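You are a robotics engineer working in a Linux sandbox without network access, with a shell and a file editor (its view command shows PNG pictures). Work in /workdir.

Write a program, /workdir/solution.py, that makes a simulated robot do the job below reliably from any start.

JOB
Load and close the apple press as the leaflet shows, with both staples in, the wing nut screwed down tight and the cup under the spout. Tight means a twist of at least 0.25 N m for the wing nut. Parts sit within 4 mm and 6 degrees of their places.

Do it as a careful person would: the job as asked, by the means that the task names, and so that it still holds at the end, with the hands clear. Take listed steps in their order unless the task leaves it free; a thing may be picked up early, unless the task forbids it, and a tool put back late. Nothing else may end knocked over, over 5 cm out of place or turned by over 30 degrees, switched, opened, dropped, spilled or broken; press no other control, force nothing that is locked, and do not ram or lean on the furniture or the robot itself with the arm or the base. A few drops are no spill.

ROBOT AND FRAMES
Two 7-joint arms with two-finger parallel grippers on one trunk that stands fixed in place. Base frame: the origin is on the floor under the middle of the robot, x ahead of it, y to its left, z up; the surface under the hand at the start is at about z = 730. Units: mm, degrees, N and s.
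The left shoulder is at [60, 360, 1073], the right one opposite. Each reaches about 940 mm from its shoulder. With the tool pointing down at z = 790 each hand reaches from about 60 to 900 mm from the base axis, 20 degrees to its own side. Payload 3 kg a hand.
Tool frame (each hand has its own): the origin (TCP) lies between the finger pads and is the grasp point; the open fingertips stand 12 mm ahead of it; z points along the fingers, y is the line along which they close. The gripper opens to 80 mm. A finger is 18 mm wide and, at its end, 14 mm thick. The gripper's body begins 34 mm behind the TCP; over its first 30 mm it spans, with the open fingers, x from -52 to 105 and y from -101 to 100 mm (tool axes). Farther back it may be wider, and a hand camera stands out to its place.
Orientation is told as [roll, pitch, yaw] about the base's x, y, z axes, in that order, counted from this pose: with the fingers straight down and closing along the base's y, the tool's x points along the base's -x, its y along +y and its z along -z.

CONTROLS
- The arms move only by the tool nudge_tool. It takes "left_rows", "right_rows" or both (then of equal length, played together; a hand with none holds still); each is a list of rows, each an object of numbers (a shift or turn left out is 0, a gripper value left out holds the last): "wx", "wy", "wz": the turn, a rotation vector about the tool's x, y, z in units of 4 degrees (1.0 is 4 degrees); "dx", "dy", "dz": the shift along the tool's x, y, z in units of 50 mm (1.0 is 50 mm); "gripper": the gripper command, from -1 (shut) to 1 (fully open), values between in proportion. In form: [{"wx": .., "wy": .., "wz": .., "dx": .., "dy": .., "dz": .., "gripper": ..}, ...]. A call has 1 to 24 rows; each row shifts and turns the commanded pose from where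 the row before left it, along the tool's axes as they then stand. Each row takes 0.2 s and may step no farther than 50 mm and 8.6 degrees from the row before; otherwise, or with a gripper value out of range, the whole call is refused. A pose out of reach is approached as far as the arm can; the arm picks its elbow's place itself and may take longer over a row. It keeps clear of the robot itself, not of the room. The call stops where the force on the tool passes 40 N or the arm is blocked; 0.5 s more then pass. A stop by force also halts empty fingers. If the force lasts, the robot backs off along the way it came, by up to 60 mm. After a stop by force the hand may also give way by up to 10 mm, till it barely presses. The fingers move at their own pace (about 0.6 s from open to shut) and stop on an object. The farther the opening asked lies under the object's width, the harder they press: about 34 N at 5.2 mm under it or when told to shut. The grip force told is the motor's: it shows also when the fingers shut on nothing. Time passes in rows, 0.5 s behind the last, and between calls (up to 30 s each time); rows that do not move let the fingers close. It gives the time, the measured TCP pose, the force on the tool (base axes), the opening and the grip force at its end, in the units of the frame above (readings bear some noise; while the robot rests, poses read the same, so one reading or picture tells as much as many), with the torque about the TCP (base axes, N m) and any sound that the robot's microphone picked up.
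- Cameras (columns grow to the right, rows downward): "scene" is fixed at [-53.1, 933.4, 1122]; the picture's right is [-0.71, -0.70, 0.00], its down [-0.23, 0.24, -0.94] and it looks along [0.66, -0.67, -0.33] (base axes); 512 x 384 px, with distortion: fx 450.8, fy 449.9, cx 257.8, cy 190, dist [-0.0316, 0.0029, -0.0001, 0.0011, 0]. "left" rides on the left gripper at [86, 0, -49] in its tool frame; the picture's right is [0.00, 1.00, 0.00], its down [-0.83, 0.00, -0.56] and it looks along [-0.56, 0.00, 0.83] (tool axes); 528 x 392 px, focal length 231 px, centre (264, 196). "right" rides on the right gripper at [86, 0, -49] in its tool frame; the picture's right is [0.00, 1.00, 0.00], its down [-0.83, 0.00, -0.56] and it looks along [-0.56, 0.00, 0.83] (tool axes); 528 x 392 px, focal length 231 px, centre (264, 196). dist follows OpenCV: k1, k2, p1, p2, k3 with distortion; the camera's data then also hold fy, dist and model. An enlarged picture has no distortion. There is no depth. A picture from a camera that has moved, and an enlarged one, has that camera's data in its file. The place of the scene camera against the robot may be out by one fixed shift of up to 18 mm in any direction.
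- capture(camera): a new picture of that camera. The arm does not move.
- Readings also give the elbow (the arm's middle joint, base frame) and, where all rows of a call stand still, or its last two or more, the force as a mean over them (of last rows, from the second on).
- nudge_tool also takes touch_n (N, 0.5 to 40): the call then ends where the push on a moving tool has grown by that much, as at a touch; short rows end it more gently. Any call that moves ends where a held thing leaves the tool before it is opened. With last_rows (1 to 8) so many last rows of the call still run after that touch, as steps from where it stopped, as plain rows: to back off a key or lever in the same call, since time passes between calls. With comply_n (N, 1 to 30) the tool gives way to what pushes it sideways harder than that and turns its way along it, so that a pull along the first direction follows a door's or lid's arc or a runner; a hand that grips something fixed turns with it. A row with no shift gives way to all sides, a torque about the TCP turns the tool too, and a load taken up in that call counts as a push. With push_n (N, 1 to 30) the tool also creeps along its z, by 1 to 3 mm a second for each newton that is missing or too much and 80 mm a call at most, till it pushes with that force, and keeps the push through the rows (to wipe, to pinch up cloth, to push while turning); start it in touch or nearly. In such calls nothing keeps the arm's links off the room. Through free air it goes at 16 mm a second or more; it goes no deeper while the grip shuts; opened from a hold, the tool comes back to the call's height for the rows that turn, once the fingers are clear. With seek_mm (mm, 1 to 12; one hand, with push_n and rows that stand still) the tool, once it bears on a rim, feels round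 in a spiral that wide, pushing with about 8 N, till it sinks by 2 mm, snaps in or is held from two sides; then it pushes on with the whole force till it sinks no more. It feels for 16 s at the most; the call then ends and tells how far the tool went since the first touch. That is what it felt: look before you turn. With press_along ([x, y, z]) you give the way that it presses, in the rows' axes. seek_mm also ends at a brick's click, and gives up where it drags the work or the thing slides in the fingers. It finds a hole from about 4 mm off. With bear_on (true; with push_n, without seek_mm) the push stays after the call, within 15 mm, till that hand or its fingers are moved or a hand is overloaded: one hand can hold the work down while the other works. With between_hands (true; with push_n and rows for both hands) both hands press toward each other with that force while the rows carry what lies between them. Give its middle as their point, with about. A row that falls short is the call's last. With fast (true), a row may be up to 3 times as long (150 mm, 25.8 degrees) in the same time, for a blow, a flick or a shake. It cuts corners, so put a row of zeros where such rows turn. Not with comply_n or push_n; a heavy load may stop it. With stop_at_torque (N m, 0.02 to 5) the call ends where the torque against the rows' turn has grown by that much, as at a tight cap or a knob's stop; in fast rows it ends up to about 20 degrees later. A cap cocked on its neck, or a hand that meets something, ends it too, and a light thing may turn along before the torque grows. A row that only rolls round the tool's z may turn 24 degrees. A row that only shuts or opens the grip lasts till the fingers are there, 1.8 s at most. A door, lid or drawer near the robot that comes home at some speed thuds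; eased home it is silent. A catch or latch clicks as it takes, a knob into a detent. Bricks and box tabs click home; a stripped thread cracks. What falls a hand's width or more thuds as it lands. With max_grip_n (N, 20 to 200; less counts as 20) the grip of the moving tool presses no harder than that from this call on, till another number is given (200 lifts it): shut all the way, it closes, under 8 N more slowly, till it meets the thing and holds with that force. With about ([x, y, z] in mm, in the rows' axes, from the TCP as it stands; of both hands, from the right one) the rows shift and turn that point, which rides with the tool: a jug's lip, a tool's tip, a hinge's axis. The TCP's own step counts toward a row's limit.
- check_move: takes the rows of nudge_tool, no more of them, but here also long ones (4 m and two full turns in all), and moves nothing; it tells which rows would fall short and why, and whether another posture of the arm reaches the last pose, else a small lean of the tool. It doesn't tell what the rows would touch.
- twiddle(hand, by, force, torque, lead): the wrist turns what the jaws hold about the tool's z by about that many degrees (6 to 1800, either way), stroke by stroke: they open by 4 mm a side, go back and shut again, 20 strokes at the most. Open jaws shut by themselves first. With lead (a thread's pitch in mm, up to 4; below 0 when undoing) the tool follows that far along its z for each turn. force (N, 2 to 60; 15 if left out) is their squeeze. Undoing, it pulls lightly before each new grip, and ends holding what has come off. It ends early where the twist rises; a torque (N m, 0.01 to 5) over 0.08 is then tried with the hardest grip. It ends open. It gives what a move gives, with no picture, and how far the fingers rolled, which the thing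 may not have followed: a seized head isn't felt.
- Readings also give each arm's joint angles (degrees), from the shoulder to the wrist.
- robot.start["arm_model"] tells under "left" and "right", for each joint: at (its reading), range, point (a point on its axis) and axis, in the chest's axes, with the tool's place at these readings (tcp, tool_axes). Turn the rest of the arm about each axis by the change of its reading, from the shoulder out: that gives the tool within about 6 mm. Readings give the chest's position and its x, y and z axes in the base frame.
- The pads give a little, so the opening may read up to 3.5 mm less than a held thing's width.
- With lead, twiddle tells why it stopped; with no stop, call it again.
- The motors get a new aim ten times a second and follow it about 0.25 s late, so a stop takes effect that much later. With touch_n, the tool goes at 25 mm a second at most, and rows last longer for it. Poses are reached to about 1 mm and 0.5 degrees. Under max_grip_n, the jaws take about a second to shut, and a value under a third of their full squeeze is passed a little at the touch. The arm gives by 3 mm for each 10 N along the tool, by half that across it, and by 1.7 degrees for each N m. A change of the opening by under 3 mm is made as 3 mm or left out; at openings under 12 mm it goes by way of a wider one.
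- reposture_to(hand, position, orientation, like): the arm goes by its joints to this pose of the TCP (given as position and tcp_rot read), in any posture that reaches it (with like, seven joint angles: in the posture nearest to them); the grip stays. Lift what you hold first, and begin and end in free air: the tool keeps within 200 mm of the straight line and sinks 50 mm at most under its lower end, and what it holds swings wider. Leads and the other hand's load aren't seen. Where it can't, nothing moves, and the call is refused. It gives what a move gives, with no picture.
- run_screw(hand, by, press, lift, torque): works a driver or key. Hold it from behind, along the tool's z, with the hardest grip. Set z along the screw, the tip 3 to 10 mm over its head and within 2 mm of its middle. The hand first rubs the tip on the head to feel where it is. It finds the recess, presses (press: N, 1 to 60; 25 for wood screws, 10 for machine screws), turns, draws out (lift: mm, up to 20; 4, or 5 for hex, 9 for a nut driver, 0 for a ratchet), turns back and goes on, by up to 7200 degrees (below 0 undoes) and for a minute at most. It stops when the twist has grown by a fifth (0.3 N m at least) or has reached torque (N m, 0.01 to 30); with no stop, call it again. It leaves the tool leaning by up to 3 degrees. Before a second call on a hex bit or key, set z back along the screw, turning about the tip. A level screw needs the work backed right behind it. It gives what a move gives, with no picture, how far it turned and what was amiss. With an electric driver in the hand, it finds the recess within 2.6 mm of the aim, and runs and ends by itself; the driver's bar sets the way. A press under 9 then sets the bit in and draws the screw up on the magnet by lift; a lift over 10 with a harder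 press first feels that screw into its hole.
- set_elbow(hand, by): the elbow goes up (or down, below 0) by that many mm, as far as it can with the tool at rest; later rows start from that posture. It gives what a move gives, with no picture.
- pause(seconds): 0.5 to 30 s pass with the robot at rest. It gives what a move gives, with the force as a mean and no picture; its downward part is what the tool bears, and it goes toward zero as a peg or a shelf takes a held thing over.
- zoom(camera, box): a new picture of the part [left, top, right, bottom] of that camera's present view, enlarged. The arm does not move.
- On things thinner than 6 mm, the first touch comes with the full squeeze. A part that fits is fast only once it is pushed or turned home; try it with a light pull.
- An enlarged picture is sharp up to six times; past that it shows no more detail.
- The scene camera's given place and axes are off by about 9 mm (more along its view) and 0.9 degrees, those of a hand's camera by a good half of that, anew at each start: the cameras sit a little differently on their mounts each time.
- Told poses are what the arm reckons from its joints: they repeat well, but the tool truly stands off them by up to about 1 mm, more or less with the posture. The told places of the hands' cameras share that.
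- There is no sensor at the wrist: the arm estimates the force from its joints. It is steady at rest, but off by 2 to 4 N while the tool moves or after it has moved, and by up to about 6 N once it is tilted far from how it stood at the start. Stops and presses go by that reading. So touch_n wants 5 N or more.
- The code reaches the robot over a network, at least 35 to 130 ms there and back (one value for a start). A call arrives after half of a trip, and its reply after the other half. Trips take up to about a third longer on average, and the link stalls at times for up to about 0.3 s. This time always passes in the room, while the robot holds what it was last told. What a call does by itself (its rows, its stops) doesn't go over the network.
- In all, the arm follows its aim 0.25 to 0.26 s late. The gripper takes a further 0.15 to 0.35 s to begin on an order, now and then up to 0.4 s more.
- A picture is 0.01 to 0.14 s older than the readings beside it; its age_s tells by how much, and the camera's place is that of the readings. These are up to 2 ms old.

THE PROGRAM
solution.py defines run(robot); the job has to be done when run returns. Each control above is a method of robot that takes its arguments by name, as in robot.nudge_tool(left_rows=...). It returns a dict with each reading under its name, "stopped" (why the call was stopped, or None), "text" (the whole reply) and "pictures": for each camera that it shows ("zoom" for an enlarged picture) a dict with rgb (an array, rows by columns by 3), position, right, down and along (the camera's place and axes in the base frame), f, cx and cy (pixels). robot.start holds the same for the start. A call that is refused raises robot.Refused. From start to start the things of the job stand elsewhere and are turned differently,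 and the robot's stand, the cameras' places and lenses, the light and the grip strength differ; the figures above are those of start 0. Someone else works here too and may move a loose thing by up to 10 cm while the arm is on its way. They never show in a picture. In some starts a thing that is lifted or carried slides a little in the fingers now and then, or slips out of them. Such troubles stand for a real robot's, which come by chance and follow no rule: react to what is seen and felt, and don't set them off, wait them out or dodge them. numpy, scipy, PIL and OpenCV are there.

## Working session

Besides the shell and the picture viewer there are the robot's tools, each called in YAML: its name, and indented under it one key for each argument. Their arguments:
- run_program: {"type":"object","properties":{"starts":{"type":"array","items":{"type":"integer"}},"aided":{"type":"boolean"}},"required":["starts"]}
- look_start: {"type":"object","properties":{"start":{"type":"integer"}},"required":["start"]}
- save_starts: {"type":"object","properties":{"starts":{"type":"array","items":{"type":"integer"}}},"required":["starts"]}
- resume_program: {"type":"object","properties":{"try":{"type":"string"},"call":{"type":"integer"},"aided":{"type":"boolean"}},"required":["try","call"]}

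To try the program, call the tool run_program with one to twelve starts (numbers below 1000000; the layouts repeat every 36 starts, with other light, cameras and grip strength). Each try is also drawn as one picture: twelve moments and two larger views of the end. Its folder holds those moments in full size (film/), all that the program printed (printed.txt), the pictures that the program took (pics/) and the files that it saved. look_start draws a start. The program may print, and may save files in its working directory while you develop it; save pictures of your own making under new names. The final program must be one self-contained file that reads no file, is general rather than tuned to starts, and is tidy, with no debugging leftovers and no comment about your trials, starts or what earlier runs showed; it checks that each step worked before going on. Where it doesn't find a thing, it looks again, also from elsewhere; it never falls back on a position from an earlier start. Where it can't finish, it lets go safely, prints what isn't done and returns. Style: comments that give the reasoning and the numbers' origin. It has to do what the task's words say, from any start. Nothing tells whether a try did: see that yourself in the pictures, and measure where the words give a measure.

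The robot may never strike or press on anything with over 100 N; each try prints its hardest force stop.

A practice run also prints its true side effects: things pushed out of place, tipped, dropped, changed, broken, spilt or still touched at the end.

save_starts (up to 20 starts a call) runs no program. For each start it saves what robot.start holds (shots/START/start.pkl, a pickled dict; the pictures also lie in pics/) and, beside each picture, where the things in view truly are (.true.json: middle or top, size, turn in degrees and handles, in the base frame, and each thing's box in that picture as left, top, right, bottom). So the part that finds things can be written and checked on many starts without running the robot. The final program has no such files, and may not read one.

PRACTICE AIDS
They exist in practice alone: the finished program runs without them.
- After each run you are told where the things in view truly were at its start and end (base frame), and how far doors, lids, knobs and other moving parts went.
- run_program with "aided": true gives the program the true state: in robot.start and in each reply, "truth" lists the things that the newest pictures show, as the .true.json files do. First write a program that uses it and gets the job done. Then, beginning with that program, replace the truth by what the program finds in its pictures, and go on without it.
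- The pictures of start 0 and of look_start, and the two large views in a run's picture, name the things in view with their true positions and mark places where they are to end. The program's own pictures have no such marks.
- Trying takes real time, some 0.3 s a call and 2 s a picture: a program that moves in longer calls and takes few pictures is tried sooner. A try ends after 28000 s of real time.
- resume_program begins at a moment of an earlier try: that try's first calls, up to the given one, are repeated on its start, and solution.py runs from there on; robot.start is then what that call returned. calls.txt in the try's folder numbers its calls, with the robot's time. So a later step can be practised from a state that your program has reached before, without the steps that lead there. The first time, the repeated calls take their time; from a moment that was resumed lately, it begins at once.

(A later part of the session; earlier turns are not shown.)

```bash
cd /workdir && wc -c dev/src/60_job.py && head -c 29000 dev/src/60_job.py
```

```text
31393 dev/src/60_job.py


# ---------------------------------------------------------------- the job

# Where the hands survey the table from, 360 mm above it: x, y, heading and lean.
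STATIONS = {"right": [(680, -300, 0, 0), (640, -60, 25, 0), (450, -380, -70, 20), (450, -60, 60, 20), (560, -200, 160, 20)],
            "left": [(680, 250, 0, 0), (640, 600, 25, 0), (430, 620, 70, 20), (450, 200, -60, 20), (560, 400, -160, 20)]}
OTHER_STATIONS = {"right": [(720, -160, -30, 0), (600, -460, -100, 10), (400, -220, 0, 15), (560, -20, 110, 15)],
                  "left": [(720, 440, 30, 0), (580, 720, 100, 10), (400, 420, 0, 15), (580, 120, -110, 15)]}
# The parts that are easiest to tell come first; what is known is left out of the later searches.
SEARCH_ORDER = (STAND, PLATE, NUT, BOARD, LEAFLET, HOLDER, BASKET, BAG, BLOCK, CUP, STAPLE)
MOVED = 100.0  # the most that a thing is moved by, from the task
NEARBY = 2.1 * MOVED  # one that falls may roll about as far again
SEEN, HELD, GONE = 0.45, 0.4, 0.3  # an outline's support: a thing in its place has over 0.5, bare table under 0.2
IN_HAND = [(0.8, 0.5, 0.6, 0.6, 1, 0.6), (5, 0.5, 5, 2, 6, 3)]  # spreads in the tool's axes: as gripped, and slid
ASKEW = (3, 3, 4, 4, 4, 3)  # the spread of a part that may have caught on an edge
ASKEW_FALL = 15.0  # a part that has turned in the fingers touches the table this much sooner
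OFF_SHIFT, OFF_TURN = 2.6, 4.5  # the task's 4 mm and 6 degrees, less the cameras' error
SUSPECT, STRAYED = 1.1, 1.25  # a part that others rest on is looked at closely, and put on anew, at so many times that
TIGHT = 0.8  # N m: the task's 0.25, with room for a reading that is off by 0.2
MOST_ATTEMPTS = 18  # for one part: transfers, stages on the way, and recoveries


def screw_gap(stand, points):
    """How near to the screw those of the points are that lie lower than its top."""
    local = apply(inv(stand.pose), points)
    return norm(local[local[:, 2] < SCREW_TOP + 8, :2], axis=1).min(initial=np.inf)


class Job:
    def __init__(self, link):
        self.hands = {name: Hand(link, name) for name in HANDS}
        self.planner = Planner({name: hand.arm for name, hand in self.hands.items()})
        self.steps = leaflet_steps()
        self.things, self.table = [], None
        self.setbacks = Counter()  # for each choice of hand and grip

    # ------------------------------------------------------------ what is where

    def all_of(self, kind):
        return [thing for thing in self.things if thing.kind is kind]

    @property
    def stand(self):
        return self.all_of(STAND)[0]

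    def press(self):
        return self.all_of(STAND) + [thing for thing in self.things if thing.place]

    def loose(self, *kinds):
        return [thing for thing in besides(self.things, *self.press()) if not kinds or thing.kind in kinds]

    def placed(self, kind):
        return any(thing.place for thing in self.all_of(kind))

    def missing(self):
        return [kind for kind in SEARCH_ORDER if len(self.all_of(kind)) < kind.count]

    def undone(self):
        """The open places of each step that is not done, in the leaflet's order."""
        steps = [besides(step, *(thing.place for thing in self.things)) for step in self.steps]
        return [places for places in steps if places]

    def step_of(self, part):
        """The number of the step that has put a part in its place; below 0 if it is loose."""
        return max((k for k, step in enumerate(self.steps) if part.place in step), default=-1)

    def relief(self, hand):
        return Relief(besides(self.things, hand.thing))

    def off_screw(self, thing):
        return norm(thing.middle()[:2] - self.stand.pose[:2, 3])

    def misfit(self, thing, place):
        """How far a part is off its place, as a share of what is allowed."""
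        errors, middle = [], thing.kind.shape.middle
        for pose in place.poses():
            own = inv(self.stand.pose @ pose) @ thing.pose
            turn = norm(rotvec(own[:3, :3])) if place.period else tilt_of(own)
            errors.append(max(norm(apply(own, middle) - middle) / OFF_SHIFT, turn / OFF_TURN))
        return min(errors)

    def adopt(self):
        """Counts the parts that sit in their places, up to the first open step. The nut has to be tight as well."""
        for places in self.undone():
            for place in places:
                for part in self.loose(place.kind):
                    if part.kind is not NUT and self.misfit(part, place) < 1:
                        part.place = place
            if besides(places, *(thing.place for thing in self.things)):
                return

    # ------------------------------------------------------------ getting about

    def travel(self, hand, path, joints=None, strain=None):
        """Brings the hand to the path's start, in a posture from which it can follow the rest."""
        arm, load, relief = hand.arm, hand.load(), self.relief(hand)
        if joints is None:
            (joints,), (strain,) = arm.solve(path[:1], relief)
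        cost, way, _ = arm.best_way(hand.joints, hand.pose, path, relief, load)
        # A change of posture swings the hand about, so with a load it is the last resort.
        if cost < (IMPOSSIBLE if hand.thing else min(strain + 1.6, IMPOSSIBLE)) and hand.reaches(way):
            return self.follow(hand, way)
        gate = arm.gate(path[0])
        cost, way, joints = arm.best_way(joints, path[0], [gate], relief, load)
        if cost >= IMPOSSIBLE:
            raise Trouble(f"the {hand.name} hand finds no way")
        self.rise(hand)
        hand.reposture(gate, joints)
        self.follow(hand, way[::-1] + path[:1])

    def follow(self, hand, way):
        """The stand may have been moved since it was last seen, so the hand nears the screw by feel."""
        points = np.vstack([HOUSING_POINTS, hand.load()])
        gaps = [min([screw_gap(stand, apply(pose, points)) for stand in self.all_of(STAND)] + [MOVED + 16])
                for pose in (hand.pose, *way)]
        for wary, legs in itertools.groupby(zip(np.diff(gaps) < 0, way), key=lambda leg: leg[0]):
            # 12 N are clear of a turning arm's error in force, and well short of what shifts or tips the stand.
            options = dict(step=20.0, touch_n=12.0) if wary else dict(step=30.0, turn=7.0) if hand.thing else {}
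            try:
                hand.move(*(pose for _, pose in legs), **options)
            except Trouble as trouble:
                trouble.thing = trouble.thing or (self.stand if wary else None)
                raise

    def rise(self, hand):
        hand.move(*hand.arm.best_way(hand.joints, hand.pose, [hand.arm.gate(hand.pose)], self.relief(hand), hand.load())[1])

    def park(self, hand):
        """Beside its own shoulder the hand is out of the other arm's way."""
        side = np.sign(hand.arm.shoulder[1])
        pose = frame((270, 620 * side, TABLE + 430), tool_axes(-30 * side, 0))
        if apart(hand.pose, pose)[0] > 20:
            self.travel(hand, [pose])

    def call_up(self, name):
        for hand in self.hands.values():
            if hand.name != name:
                self.park(hand)
        return self.hands[name]

    # ------------------------------------------------------------ looking

    def tour(self, name, tools):
        """The views of one hand from those of the frames that it gets to."""
        hand, views = self.call_up(name), []
        hand.jaws(80)
        for tool in tools:
            try:
                self.travel(hand, [tool])
            except Trouble as trouble:
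                print(f"One view is left out: {trouble}.")
            else:
                views.append(hand.look())
        return views

    def survey(self):
        """Looks over the whole table, and again from elsewhere if something is missing."""
        views = []
        for stations in (STATIONS, OTHER_STATIONS):
            for name, spots in stations.items():
                views += self.tour(name, [frame((x, y, TABLE + 360), tool_axes(*angles)) for x, y, *angles in spots])
            if self.table is None:
                self.first_sight(views)
            else:
                self.recognise(views, WORKSPACE)
            if not self.missing():
                return

    def first_sight(self, views):
        """The fingers show how each camera sits, the bare table its colour cast. All parts stand upright so far."""
        for hand in self.hands.values():
            own = [view for view in views if view.camera is hand.camera]
            calibrate(own, hand.camera)
            hand.camera.tint = table_tint(own)
        self.table = table_outline(views)
        for kinds in (SEARCH_ORDER[:4], SEARCH_ORDER[:-1]):
            self.find(views, [kind for kind in self.missing() if kind in kinds], WORKSPACE, fallen=False)
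            # Each thing is seen from several sides, which also trims the cameras' places.
            bodies = [Body([thing], thing.slack(5)) for thing in self.things]
            refine(views, bodies + [mount(hand.camera) for hand in self.hands.values()], self.things, (4, 3, 2, 1.5))
        self.find(views, self.missing(), WORKSPACE, fallen=False)

    def find(self, views, kinds, window, fallen):
        for kind in kinds:
            seats = [self.stand.pose @ pose for places in self.undone()[:1] for place in places
                     for pose in place.poses() if place.kind is kind and self.all_of(STAND)]
            seats += [holder.pose @ frame((0, side * HOLDER_SEAT, HOLDER_TOP - PRONG))
                      for holder in self.all_of(HOLDER) for side in (1, -1) if kind is STAPLE]
            found = Finder(views, kind, self.things, self.table, window).find(seats, fallen and bool(kind.upright.choices))
            self.things += found[:kind.count - len(self.all_of(kind))]

    def recognise(self, views, window):
        """Checks the things that the views show, and looks for those that are missing."""
        if self.all_of(STAND):
            self.find_press(views, window)
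        for thing in self.loose():
            within = ((window[0] < thing.middle()[:2]) & (thing.middle()[:2] < window[1])).all()
            if within and self.support_of(views, thing, least=80) < SEEN:
                self.things.remove(thing)
        for part, pose in self.strays(views, STRAYED).items():
            # It has to be put on anew, and so has all that came after it.
            later = [thing for thing in self.things if self.step_of(thing) > self.step_of(part) >= 0]
            for thing in [part, *later]:
                thing.place = None
            part.pose = pose
        self.find(views, self.missing(), window, fallen=True)
        if self.all_of(STAND):
            self.adopt()

    def strays(self, views, limit):
        """The poses of those parts of the last two steps that seem to have been pushed out of their places.

        Once the plate is on, it holds the stack down and hides it.
        """
        last, found = max(map(self.step_of, self.things), default=0), {}
        for part in [] if self.placed(PLATE) else self.press()[1:]:
            kept = part.pose
            if self.step_of(part) >= last - 1 and (self.support_of(views, part, least=80) < GONE
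                                                   or self.misfit(part, part.place) > limit):
                found[part] = part.pose
            part.pose = kept
        return found

    def look_around(self, trouble):
        """Looks from several sides at the thing that a trouble was about, or at where it was last."""
        thing, others = trouble.thing, besides(self.things, trouble.thing)
        lost = isinstance(trouble, Lost) and thing in self.loose()
        if lost:
            # The hand keeps clear of where it would have come down.
            thing.pose = shifted(thing.pose, z=-max(Relief(others).clearance([thing.pose], thing.kind.points, 0)[0], 0))
        try:
            views = self.tour(*self.planner.viewpoints(thing.middle(), Relief(self.things)))
        finally:
            self.things = others if lost else self.things
        if views:
            self.recognise(views, thing.middle()[:2] + [[-NEARBY], [NEARBY]])

    def support_of(self, views, thing, least=25):
        """Measures a thing anew and tells its outline's support; 1 if too little of it is in sight to doubt it."""
        # A part on the press is half hidden, so it takes a clearly better fit to show that it has moved.
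        spreads = [thing.slack(shift) for shift in ((1, 3) if thing.place else (3,))]
        share = locate(views, [thing], self.things, spreads, least=least, margin=0.08)
        if share is None:
            return 1.0
        if thing.pose[2, 3] > TABLE + BASE_TOP / 2:
            askew = Thing(thing.kind, thing.pose)
            better = locate(views, [askew], besides(self.things, thing), [ASKEW], least=least) or 0.0
            if better > share + 0.1 and askew.rest.tilt(askew.pose) > LEVEL:
                thing.pose, share = askew.pose, better
        return share

    def measure_press(self, views):
        share = locate(views, self.press(), self.things, [level(0.8, 0.25), level(2.5, 1)], self.stand.pose, least=60)
        if share is not None and share < GONE:
            raise Lost(self.stand)
        if self.placed(NUT):
            # Only the cup is left. From so low down the base's rounded edges mislead by up to 3 mm; the ring does not.
            ring = Thing(RING, self.stand.pose)
            locate(views, [ring], besides(self.things, self.stand), [level(2, 0)], least=60)
            shift = ring.pose @ inv(self.stand.pose)
            for thing in self.press():
                thing.pose = shift @ thing.pose

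    def find_press(self, views, window):
        try:
            self.measure_press(views)
        except Lost:
            guesses = Finder(views, STAND, self.loose(), self.table, window).guesses(STAND.upright, [0], 4)
            locate(views, self.press(), self.things, [level(8, 5)], starts=[self.stand.pose, *guesses])

    def measure_held(self, hand):
        """Takes a picture, measures how the part lies in the fingers and gives the view."""
        view, thing = hand.look(), hand.thing
        if hand.grip.exact:
            # Along the line of sight a fit can wander, so it takes a much better one to show a slide.
            starts = [thing.pose, view.tool @ inv(hand.grip.tool)]
            if (locate([view], [thing], self.things, IN_HAND, view.tool, starts, margin=0.18) or 1) < HELD:
                raise Trouble(f"the {thing.kind.name} does not lie in the fingers as it was gripped")
            hand.held = inv(view.tool) @ thing.pose
        return view

    # ------------------------------------------------------------ taking and giving

    def reach_for(self, hand, plan):
        """Brings the fingers to where the plan has them, checking on the way that all is still as it was."""
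        thing, grip = plan.thing, plan.grip
        self.travel(hand, plan.path, plan.joints, plan.strain)
        if not hand.reaches(plan.path[1:]):
            raise Trouble(f"the {hand.name} arm cannot follow the way for the {thing.kind.name}")
        hand.jaws(plan.opening)
        views, planned = [hand.look()], thing.middle()
        if self.support_of(views, thing) < SEEN:
            raise Lost(thing)
        for other in besides(self.loose(), thing):
            if norm(other.middle() - planned) < 260 and self.support_of(views, other, least=80) < GONE:
                raise Lost(other)
        self.measure_press(views)
        hand.move(shifted(thing.pose @ grip.tool, z=HOVER - 10))
        hand.come_to(thing, grip)
        # One more look, since the thing may have been moved during the way down.
        if (locate([hand.look()], [Thing(thing.kind, thing.pose)], besides(self.things, thing), [thing.slack(2)]) or 1) < GONE:
            raise Lost(thing)

    def take(self, hand, thing, grip):
        if thing.kind is BLOCK and grip.exact:
            self.check_side(hand, thing, grip)
        hand.grasp(thing, grip)
        hand.move(*self.way_up(hand), step=12.0)
        self.measure_held(hand)

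    def way_up(self, hand):
        """Frames that lift the held part. One that is under the tray or its spout is drawn out first."""
        points, stand = apply(hand.thing.pose, hand.thing.kind.points), Relief([self.stand])
        low, outwards = points[points[:, 2] < TABLE + SPOUT_FOOT], (points.mean(0) - self.stand.pose[:3, 3]) * [1, 1, 0]
        out = np.zeros(3)
        while (stand.under(low + out, 6) > TABLE + SPOUT_FOOT).any():
            out += 4 * outwards / norm(outwards)
        return [shifted(hand.pose, *out + [0, 0, z]) for z in ((2, LIFT) if out.any() else (LIFT,))]

    def check_side(self, hand, block, grip):
        """A block is 24 mm wide and 22 high. Which side is up is hard to see, but the jaws tell."""
        hand.jaws(0)
        if abs(hand.width - (24 + BLOCK_HEIGHT - grip.width)) < 0.8:
            (rest,) = besides(BLOCK.rests, block.rest)
            block.pose = block.pose @ inv(block.rest.centred) @ rest.centred
            raise Trouble("the block lies on its other side")

    def hand_over(self, giver, meeting):
        """Brings the held part to the meeting and gives the other hand, which then holds it."""
        thing, taker, grip = giver.thing, self.hands[meeting.hand], meeting.grip
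        self.travel(giver, [giver.tool_for(pose) for pose in (meeting.outside(), meeting.above(), meeting.at())])
        self.measure_held(giver)
        if hands_clash(inv(giver.held), giver.width, grip.tool, grip.width, 2.0):
            raise Trouble(f"the {thing.kind.name} has slid too far for the other hand to take it")
        self.travel(taker, [backed(meeting.at() @ grip.tool, back) for back in (WAIT, WAIT / 2, 0)])
        taker.jaws(grip.width + OPENINGS[1] + 4)
        try:
            giver.move(giver.tool_for(meeting.at()), step=30.0)
            self.measure_held(giver)
            for back in (WAIT / 2, 45):
                taker.move(backed(thing.pose @ grip.tool, back), step=25.0)
                giver.check_hold()
                scene = self.things + [Thing(GRIPPER, giver.pose), *fingers_at(giver.pose, giver.width)]
                locate([taker.look()], [thing], scene, [(1.5,) * 6])
            taker.come_to(thing, grip)
            taker.grasp(thing, grip)
            giver.let_go(OPENINGS[1])
        finally:
            # The empty hand backs away first, and then out of the other's way.
            empty = giver if taker.thing else taker
            empty.jaws(empty.width + RELEASE * (empty is taker))
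            empty.move(backed(empty.pose, 30), step=8.0)
            empty.move(backed(empty.pose, WAIT - 60))
            self.park(empty)
        self.measure_held(taker)
        return taker

    def give(self, hand, goal):
        """Carries the held part to the goal and lowers it there; it is still held afterwards."""
        self.travel(hand, [hand.tool_for(pose) for pose in (goal.outside(), goal.above(), goal.at())])
        if goal.place:
            self.measure_press([self.measure_held(hand)])
        # What catches on an edge is lifted and tried again a little to the side.
        for aside in ((0, 0), (0, 0), (1.5, 0), (0, 1.5), (-1.5, 0), (0, -1.5)):
            hand.move(hand.tool_for(goal.above()), step=15.0)
            view = self.measure_held(hand)
            if goal.place:
                self.measure_press([view])
            if goal.place and hand.thing.kind is STAPLE:
                down = self.pin(hand, goal, view, aside)
            else:
                hand.settle(hand.tool_for(goal.at(*aside, goal.rise)))
                down = hand.lower(goal.at(*aside), goal.fall if goal.place else ASKEW_FALL)
            if down:
                return
            hand.move(at_height(hand.pose, hand.tool_for(goal.above())[2, 3]), step=12.0)
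        raise Trouble(f"the {hand.thing.kind.name} does not go down where it should", goal.place and self.stand)

    def pin(self, hand, goal, view, aside):
        """Puts a staple into the lugs and tells whether it went down.

        The halves may stand too far apart for both prongs at once. So the staple tilts, one
        prong goes in a little and draws its half up, and the other one follows as it rights itself.
        """
        halves, level_pose = self.all_of(BASKET), goal.at()
        refine([view], [Body([half], level(1.5, 1.5)) for half in halves], self.things)
        holes = np.vstack([apply(half.pose, [(x, HOLE_Y, LUG_TOP) for x in (HOLE_X, -HOLE_X)]) for half in halves])
        holes = apply(inv(level_pose), holes + self.stand.pose[:3, :2] @ aside)
        lead, other = sorted(holes[np.argsort(norm(holes, axis=1))[:2]], key=lambda hole: -abs(hole[1]))
        side = np.sign(lead[1])
        line = (lead - other) / norm(lead - other)
        axes = rot([0, 0, -np.degrees(np.arcsin(side * line[0]))])

        def staple(tip, height, tilt):
            """The staple's frame with the leading tip at a height over a point."""
            return level_pose @ frame(tip + [0, 0, height], axes @ rot([-side * tilt, 0, 0])) @ frame((0, -side * HOLE_Y, 0))

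        hand.move(hand.tool_for(staple(lead, 6, 15)), step=10.0, turn=4.0)
        hand.settle(hand.tool_for(staple(lead, 3, 15)))
        drawn = other + 2 * HOLE_Y * line
        for pose in (staple(lead, -4, 15), staple(drawn, -4, 15), staple(drawn, -5, 0), staple(drawn, -16, 0)):
            if hand.feel(hand.tool_for(pose), step=1.0):
                return False
        # With both prongs in, the staple takes the halves along to the middle.
        hand.feel(hand.tool_for(goal.at(z=PRONG - 18)), step=1.0)
        return hand.lower(hand.pose @ hand.held @ frame((0, 0, 18 - PRONG)))

    def release(self, hand, pose, ease=0.0):
        """Lets go of the part, which then stands at about this pose, and gives two views of it."""
        thing = hand.thing
        if ease:
            hand.move(shifted(hand.pose, z=ease))
        hand.let_go(RELEASE + 2)
        thing.pose = pose
        hand.move(shifted(hand.pose, z=HOVER / 2), step=10.0)
        views = [hand.look()]
        hand.move(shifted(hand.pose, z=HOVER / 2))
        return views + [hand.look()]

    def free_spot(self, hand):
        return self.planner.free_spot(hand.name, hand.grip, hand.thing, self.relief(hand), self.table)

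    def transfer(self, plan):
        hand, thing, goal = self.call_up(plan.hand), plan.thing, plan.goal
        self.reach_for(hand, plan)
        if isinstance(goal, Drag):
            hand.draw(goal.at() @ plan.grip.tool)
            thing.pose, thing.detours = goal.at(), thing.detours + 1
            raise Lost(thing, "has been drawn aside")
        self.take(hand, thing, plan.grip)
        if isinstance(goal, Meeting):
            hand = self.hand_over(hand, goal)
            goal = goal.onward or self.free_spot(hand)
        self.give(hand, goal)
        if thing.kind is NUT and goal.place:
            thing.pose = upright(*hand.pose[:2, 3], hand.pose[2, 3] - hand.grip.tool[2, 3], yaw_of(hand.pose @ hand.held))
            hand.thing = None
            return self.screw_down(hand, thing, goal.place)
        # The finger inside a basket half rests on the bag and would drag it along as it opens.
        views = self.release(hand, goal.at(), 2.0 * (thing.kind is BASKET and bool(goal.place)))
        if goal.place:
            self.measure_press(views)
        if self.support_of(views, thing) < GONE:
            raise Lost(thing)
        self.adopt()
        thing.detours += not thing.place
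        if goal.place and not thing.place:
            raise Trouble(f"the {thing.kind.name} seems to be off its place", thing)
        for part in self.strays(views, SUSPECT) if goal.place else ():
            raise Trouble(f"a {part.kind.name} seems to have been pushed out of its place", part)

    # ------------------------------------------------------------ the wing nut

    def screw_down(self, hand, nut, place):
        """Turns the nut, which is on the screw and in the jaws, down in half turns till it is tight."""
        for _ in range(20):  # 12 mm at a pitch of 2 mm are 12 half turns
            before = hand.pose
            tight = self.stroke(hand)
            sunk = before[2, 3] - hand.pose[2, 3]
            nut.pose = upright(*nut.pose[:3, 3] - [0, 0, sunk], yaw_of(nut.pose) + yaw_of(hand.pose @ inv(before)))
            hand.jaws(56)
            hand.move(shifted(hand.pose, z=34))
            if tight and nut.pose[2, 3] - (self.stand.pose @ place.pose)[2, 3] > 5:
                raise Trouble("the wing nut jams above the plate", nut)
            if tight:
                nut.place = place
                return
            hand.roll(-180, 22.5)
            self.grip_nut(hand, nut)
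        raise Trouble("the wing nut does not get tight", nut)

    def grip_nut(self, hand, nut):
        """The pads may slip on the hub, so the wings are looked at anew.

        The fingers come down 35 degrees ahead, close behind the wings, which they push once it gets hard.
        """
        foot = nut.pose[:3, 3]
        locate([hand.look()], [nut], self.things, [level(1, 3), level(1, 20)])
        nut.pose = upright(*foot, yaw_of(nut.pose))
        heading = yaw_of(hand.pose @ frame(axes=DOWN))
        tool = frame(foot + [0, 0, 21], tool_axes(heading + wrap(yaw_of(nut.pose) - 35 - heading, 180), 0))
        hand.move(shifted(tool, z=30))
        if hand.feel(tool):
            raise Trouble("the fingers touched the wing nut on their way down", nut)
        hand.settle(tool)
        hand.jaws(0)

    def stroke(self, hand):
        """Turns as far as the wrist goes, pushing lightly; tells whether the nut got tight."""
        for _ in range(8):
            room = hand.arm.roll_room(hand.joints)
            if room > 8 and hand.roll(min(room, 240), 10, push_n=5, stop_at_torque=0.5):
                # The torque reads true only at rest, so the last of the way goes in small steps.
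                for _ in range(4):
                    hand.roll(4, 2)
                    if hand.reading("wrist_torque")[2] > TIGHT:
                        hand.roll(-2, 2)
                        return True
        return False

    def resume_nut(self, nut, place):
        """Goes back to a nut that is on the screw already."""
        takes = self.planner.takes([nut.pose], [choice for choice in NUT.upright.choices if choice[1].exact], Relief(self.things))[0]
        if not takes:
            raise Trouble("no hand gets at the wing nut", nut)
        name, grip = min(takes, key=lambda choice: takes[choice][1])
        hand = self.call_up(name)
        hand.jaws(56)
        self.travel(hand, [shifted(nut.pose @ grip.tool, z=34)])
        self.grip_nut(hand, nut)
        self.screw_down(hand, nut, place)

    # ------------------------------------------------------------ all steps

    def advance(self, places):
        """One transfer towards filling one of the places."""
        parts = self.loose(places[0].kind)
        if parts[0].kind is NUT and self.off_screw(parts[0]) < 4:
            return self.resume_nut(parts[0], places[0])
        # Parts that lie on the tray (103 mm in radius) but not in their places are in the way. The top one comes off first.
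        astray = [part for part in self.loose() if self.off_screw(part) < 115 and part.middle()[2] > TABLE + TRAY_FLOOR]
        if astray[1:] or besides(astray, *parts):
            parts = [max(astray, key=lambda part: part.middle()[2])]
            plans = self.planner.aside(self.things, parts[0], self.table)
        else:
            parts = astray or parts
            goals = [Goal(pose, place, self.stand) for place in places for pose in place.poses()]
            plans = self.planner.choose(self.things, parts, goals, self.table)
        if not plans:
            raise Trouble(f"no grip brings the {parts[0].kind.name} to where it has to go", parts[0])
        plan = min(plans, key=lambda plan: plan.cost + self.setbacks[plan.hand, plan.grip])
        try:
            self.transfer(plan)
        except Trouble:
            self.setbacks[plan.hand, plan.grip] += 1
            raise

    def set_down(self, hand):
        """Puts down, by feel, what the hand still holds after a trouble."""
        thing = hand.thing
        for pose in self.way_up(hand):
            hand.feel(pose, step=10.0, touch=15.0)
        goal = self.free_spot(self.call_up(hand.name))
        self.travel(hand, [hand.tool_for(goal.at(z=2 * LIFT)), hand.tool_for(goal.at())])
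        hand.lower(goal.at(), ASKEW_FALL)
        self.release(hand, goal.at())
        return Trouble(f"the {thing.kind.name} was put down", thing)

    def clear_hands(self):
        """Opens the hands a little and takes them up."""
        for hand in self.hands.values():
            if hand.pose[2, 3] < TABLE + SCREW_TOP + 80:
                hand.let_go(RELEASE)
                hand.feel(shifted(hand.pose, z=HOVE
```

```bash
cd /workdir && tail -c 2700 dev/src/60_job.py; echo ------; sed -n 275,305p dev/src/30_planning.py; echo -----; cat dev/x.py; cat dev/am.py; cat dev/cfg3.py
```

```text
g.kind.name} was put down", thing)

    def clear_hands(self):
        """Opens the hands a little and takes them up."""
        for hand in self.hands.values():
            if hand.pose[2, 3] < TABLE + SCREW_TOP + 80:
                hand.let_go(RELEASE)
                hand.feel(shifted(hand.pose, z=HOVER), step=10.0, touch=15.0)
                self.rise(hand)

    def recover(self, troubles):
        """Frees the hands and looks at what the troubles were about."""
        troubles += [self.set_down(hand) for hand in self.hands.values() if hand.thing]
        self.clear_hands()
        while troubles:
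            trouble = troubles.pop()
            if trouble.thing in self.things:
                self.look_around(trouble)
        if self.missing():
            self.survey()

    def work(self):
        for hand in self.hands.values():
            hand.move(at_height(hand.pose, TABLE + 370))
        self.survey()
        self.load()

    def load(self):
        troubles, attempts = [], Counter()
        while self.undone():
            places = self.undone()[0]
            kind = places[0].kind
            attempts[tuple(places)] += 1
            if attempts[tuple(places)] > MOST_ATTEMPTS:
                raise Trouble(f"the {kind.name} does not get into its place")
            if not troubles and not (self.all_of(STAND) and self.loose(kind)):
                raise Trouble(f"the {(kind if self.all_of(STAND) else STAND).name} is not to be seen")
            try:
                if troubles:
                    self.recover(troubles)
                else:
                    self.advance(places)
            except Trouble as trouble:
                print(f"Looking again: {trouble}.")
                troubles.append(trouble)

    def leave(self):
        for hand in self.hands.values():
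            with suppress(Trouble):
                if hand.thing:
                    self.set_down(hand)
            if hand.thing:  # there is no way to a free spot, so it goes onto whatever is below
                hand.feel(at_height(hand.pose, TABLE))
                hand.let_go(RELEASE)
        self.clear_hands()
        for hand in self.hands.values():
            self.park(hand)


def carry_out(job):
    for action in (job.work, job.leave):
        try:
            action()
        except Trouble as trouble:
            print(f"Giving up: {trouble}.")
    undone = ", ".join(place.kind.name for places in job.undone() for place in places)
    print(f"Not done, since these are not in place: {undone}." if undone else
          "The press is loaded and closed, the wing nut is tight and the cup is under the spout.")


def run(robot):
    carry_out(Job(Link(robot)))
------
        line = [between(start, rest, share) for share in np.linspace(0, 1, 49)]
        line = [frame(pose[:3, 3], rot([0, 0, k / 48 * turn]) @ pose[:3, :3]) for k, pose in enumerate(line)]
        gaps = relief.clearance(line, points, 16)
        lowest = np.array([(points @ pose[2, :3]).min() + pose[2, 3] for pose in line])
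        for floor, cost in FLOORS:
            heights = np.array(line)[:, 2, 3] + np.maximum(16 - np.minimum(gaps, lowest - floor), 0)
            # Every fourth frame is kept, as high as its neighbours need; the way does not dip in between.
            knots = np.maximum(np.array(line)[::4, 2, 3],
                               maximum_filter1d(np.where(heights > np.array(line)[:, 2, 3], heights, 0), 9)[::4])
            hump = np.minimum(np.maximum.accumulate(knots), np.maximum.accumulate(knots[::-1])[::-1])
            way = [at_height(pose, z) for pose, z in zip(line[::4], hump)]
            yield [between(start, way[0], 0.5), *way, between(way[-1], end, 0.5), end], cost + abs(turn) / 360


def load_of(kind, held, width):
    """The points of the fingers and of what they hold, in the tool's frame."""
    return np.vstack([apply(held, kind.points), finger_points(width)])


def backed(tool, distance):
    return tool @ frame((0, 0, -distance))


def hands_clash(first, first_width, second, second_width, margin):
    """Whether two hands on one part come within margin of each other, also while one opens and backs away."""
    near = HOUSING_POINTS[HOUSING_POINTS[:, 2] > -130]
    for still, still_width, moving, width in ((first, first_width, second, second_width),
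                                              (second, second_width, first, first_width)):
        for back, extra in ((0, 0), (0, OPENINGS[1]), (12, OPENINGS[1]), (30, OPENINGS[1]), (60, OPENINGS[1])):
            points = apply(inv(still) @ backed(moving, back), np.vstack([near, finger_points(width + extra)]))
            if in_hand(points, still_width, margin).any():
-----

def run(robot):
    robot.start['arm_model']=AM
    link=Link(robot); h=Hand(link,'right'); f=lambda v:np.round(np.array(v,float),1).tolist(); ims=[]
    def plate():
        r=link.call('capture',camera='right'); ims.append(r['pictures']['right']['rgb']); return [(t['centre'],t['tilt']) for t in r['truth'] if t['name']=='thrust plate']
    c=np.array(plate()[0][0]); c[2]=730; print(f(h.reading('tcp_rot')),f(h.joints))
    hd=yaw_of(h.pose@frame(axes=DOWN)); hd=0 if abs(hd)<100 else 180; s=1 if hd==0 else -1
    def tool(a,z,roll,deep=5.5): return frame(c+[0,a,z],tool_axes(hd,0,roll*s))@frame((0,40*s,deep-12))
    h.jaws(80); h.move(shifted(h.pose,z=30)); h.move(tool(-56,80,40)); h.move(tool(-56,24,40)); print(h.feel(tool(-56,10,40),step=1.5),f(h.pose[:3,3]-tool(-56,14.4,40)[:3,3])); h.settle(tool(-56,14.4,40)); print(plate())
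    h.move(tool(-42,14.4,40),step=2.); print(plate())
    for th in (6,12,18,24,28,34,42,50,60,72,84,96,108,120):
        t=np.radians(th)
        a,z=(17-61*np.cos(t)+14.4*np.sin(t),61*np.sin(t)+14.4*np.cos(t)) if th<28 else (47.6-88*np.cos(t),88*np.sin(t))
        roll=min(40+0.7*th,60)
        h.move(tool(a+2+min(th,45)/6,z,roll,5.5+np.clip((th-45)/3,0,8)),step=3.,turn=2.); print(th,plate(),f(h.reading('wrist_force')))
    cv2.imwrite('m.png',np.vstack([np.hstack(ims[i:i+4]) for i in (1,5,9,13)])[::2,::2,::-1])
import pickle
AM={'left': {'at': [35.24, -13.42, 5.84, 136.63, 1.63, 56.71, 40.01], 'range': [[-164.0, 164.0], [-99.0, 99.0], [-164.0, 164.0], [6.0, 174.0], [-164.0, 164.0], [-33.0, 179.0], [-209.0, 119.0]], 'point': [[60.0, 360.0, 0.0], [60.0, 360.0, 0.0], [0.1, 402.3, 307.4], [60.4, 349.4, 326.4], [339.5, 112.0, 184.8], [339.5, 112.0, 184.8], [406.9, 55.4, 77.8]], 'axis': [[0.0, 0.0, -1.0], [0.5769, 0.8168, 0.0], [0.1896, -0.1339, -0.9727], [0.6548, 0.7555, 0.0236], [-0.6403, 0.5378, 0.5484], [0.6431, 0.7658, -0.0002], [-0.0003, 0.0005, 1.0]], 'slides': [False, False, False, False, False, False, False], 'tcp': [406.9, 55.3, -22.2], 'tool_axes': [[-1.0, 0.0002, -0.0003], [0.0002, 1.0, -0.0005], [0.0003, -0.0005, -1.0]]}, 'right': {'at': [1.03, -0.32, -0.71, 127.95, 0.05, 52.47, 0.36], 'range': [[-164.0, 164.0], [-99.0, 99.0], [-164.0, 164.0], [6.0, 174.0], [-164.0, 164.0], [-33.0, 179.0], [-209.0, 119.0]], 'point': [[60.0, -360.0, 0.0], [60.0, -360.0, 0.0], [58.2, -360.0, 316.0], [140.7, -359.6, 316.5], [495.2, -357.6, 147.4], [495.2, -357.6, 147.4], [583.0, -357.0, 40.3]], 'axis': [[0.0, 0.0, 1.0], [-0.018, 0.9998, 0.0], [-0.0057, -0.0001, 1.0], [-0.0056, 1.0, 0.0001], [0.7921, 0.0045, -0.6104], [-0.005, 1.0, 0.0008], [-0.0015, 0.0008, -1.0]], 'slides': [False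, False, False, False, False, False, False], 'tcp': [582.9, -357.0, -59.7], 'tool_axes': [[-1.0, 0.0012, 0.0015], [0.0012, 1.0, 0.0008], [-0.0015, 0.0008, -1.0]]}}
DROPS.update({'thrust plate':[(70,0,85)]*1})
_steps=leaflet_steps
def leaflet_steps(): return [_steps()[6]]
def give(self,hand,goal):
    if goal.place: print('GIVE reached'); self.measure_held(hand); self.steps=[]; self.set_down(hand); raise Trouble('end')
    Job.give(self,hand,goal)
DevJob.give=give
```

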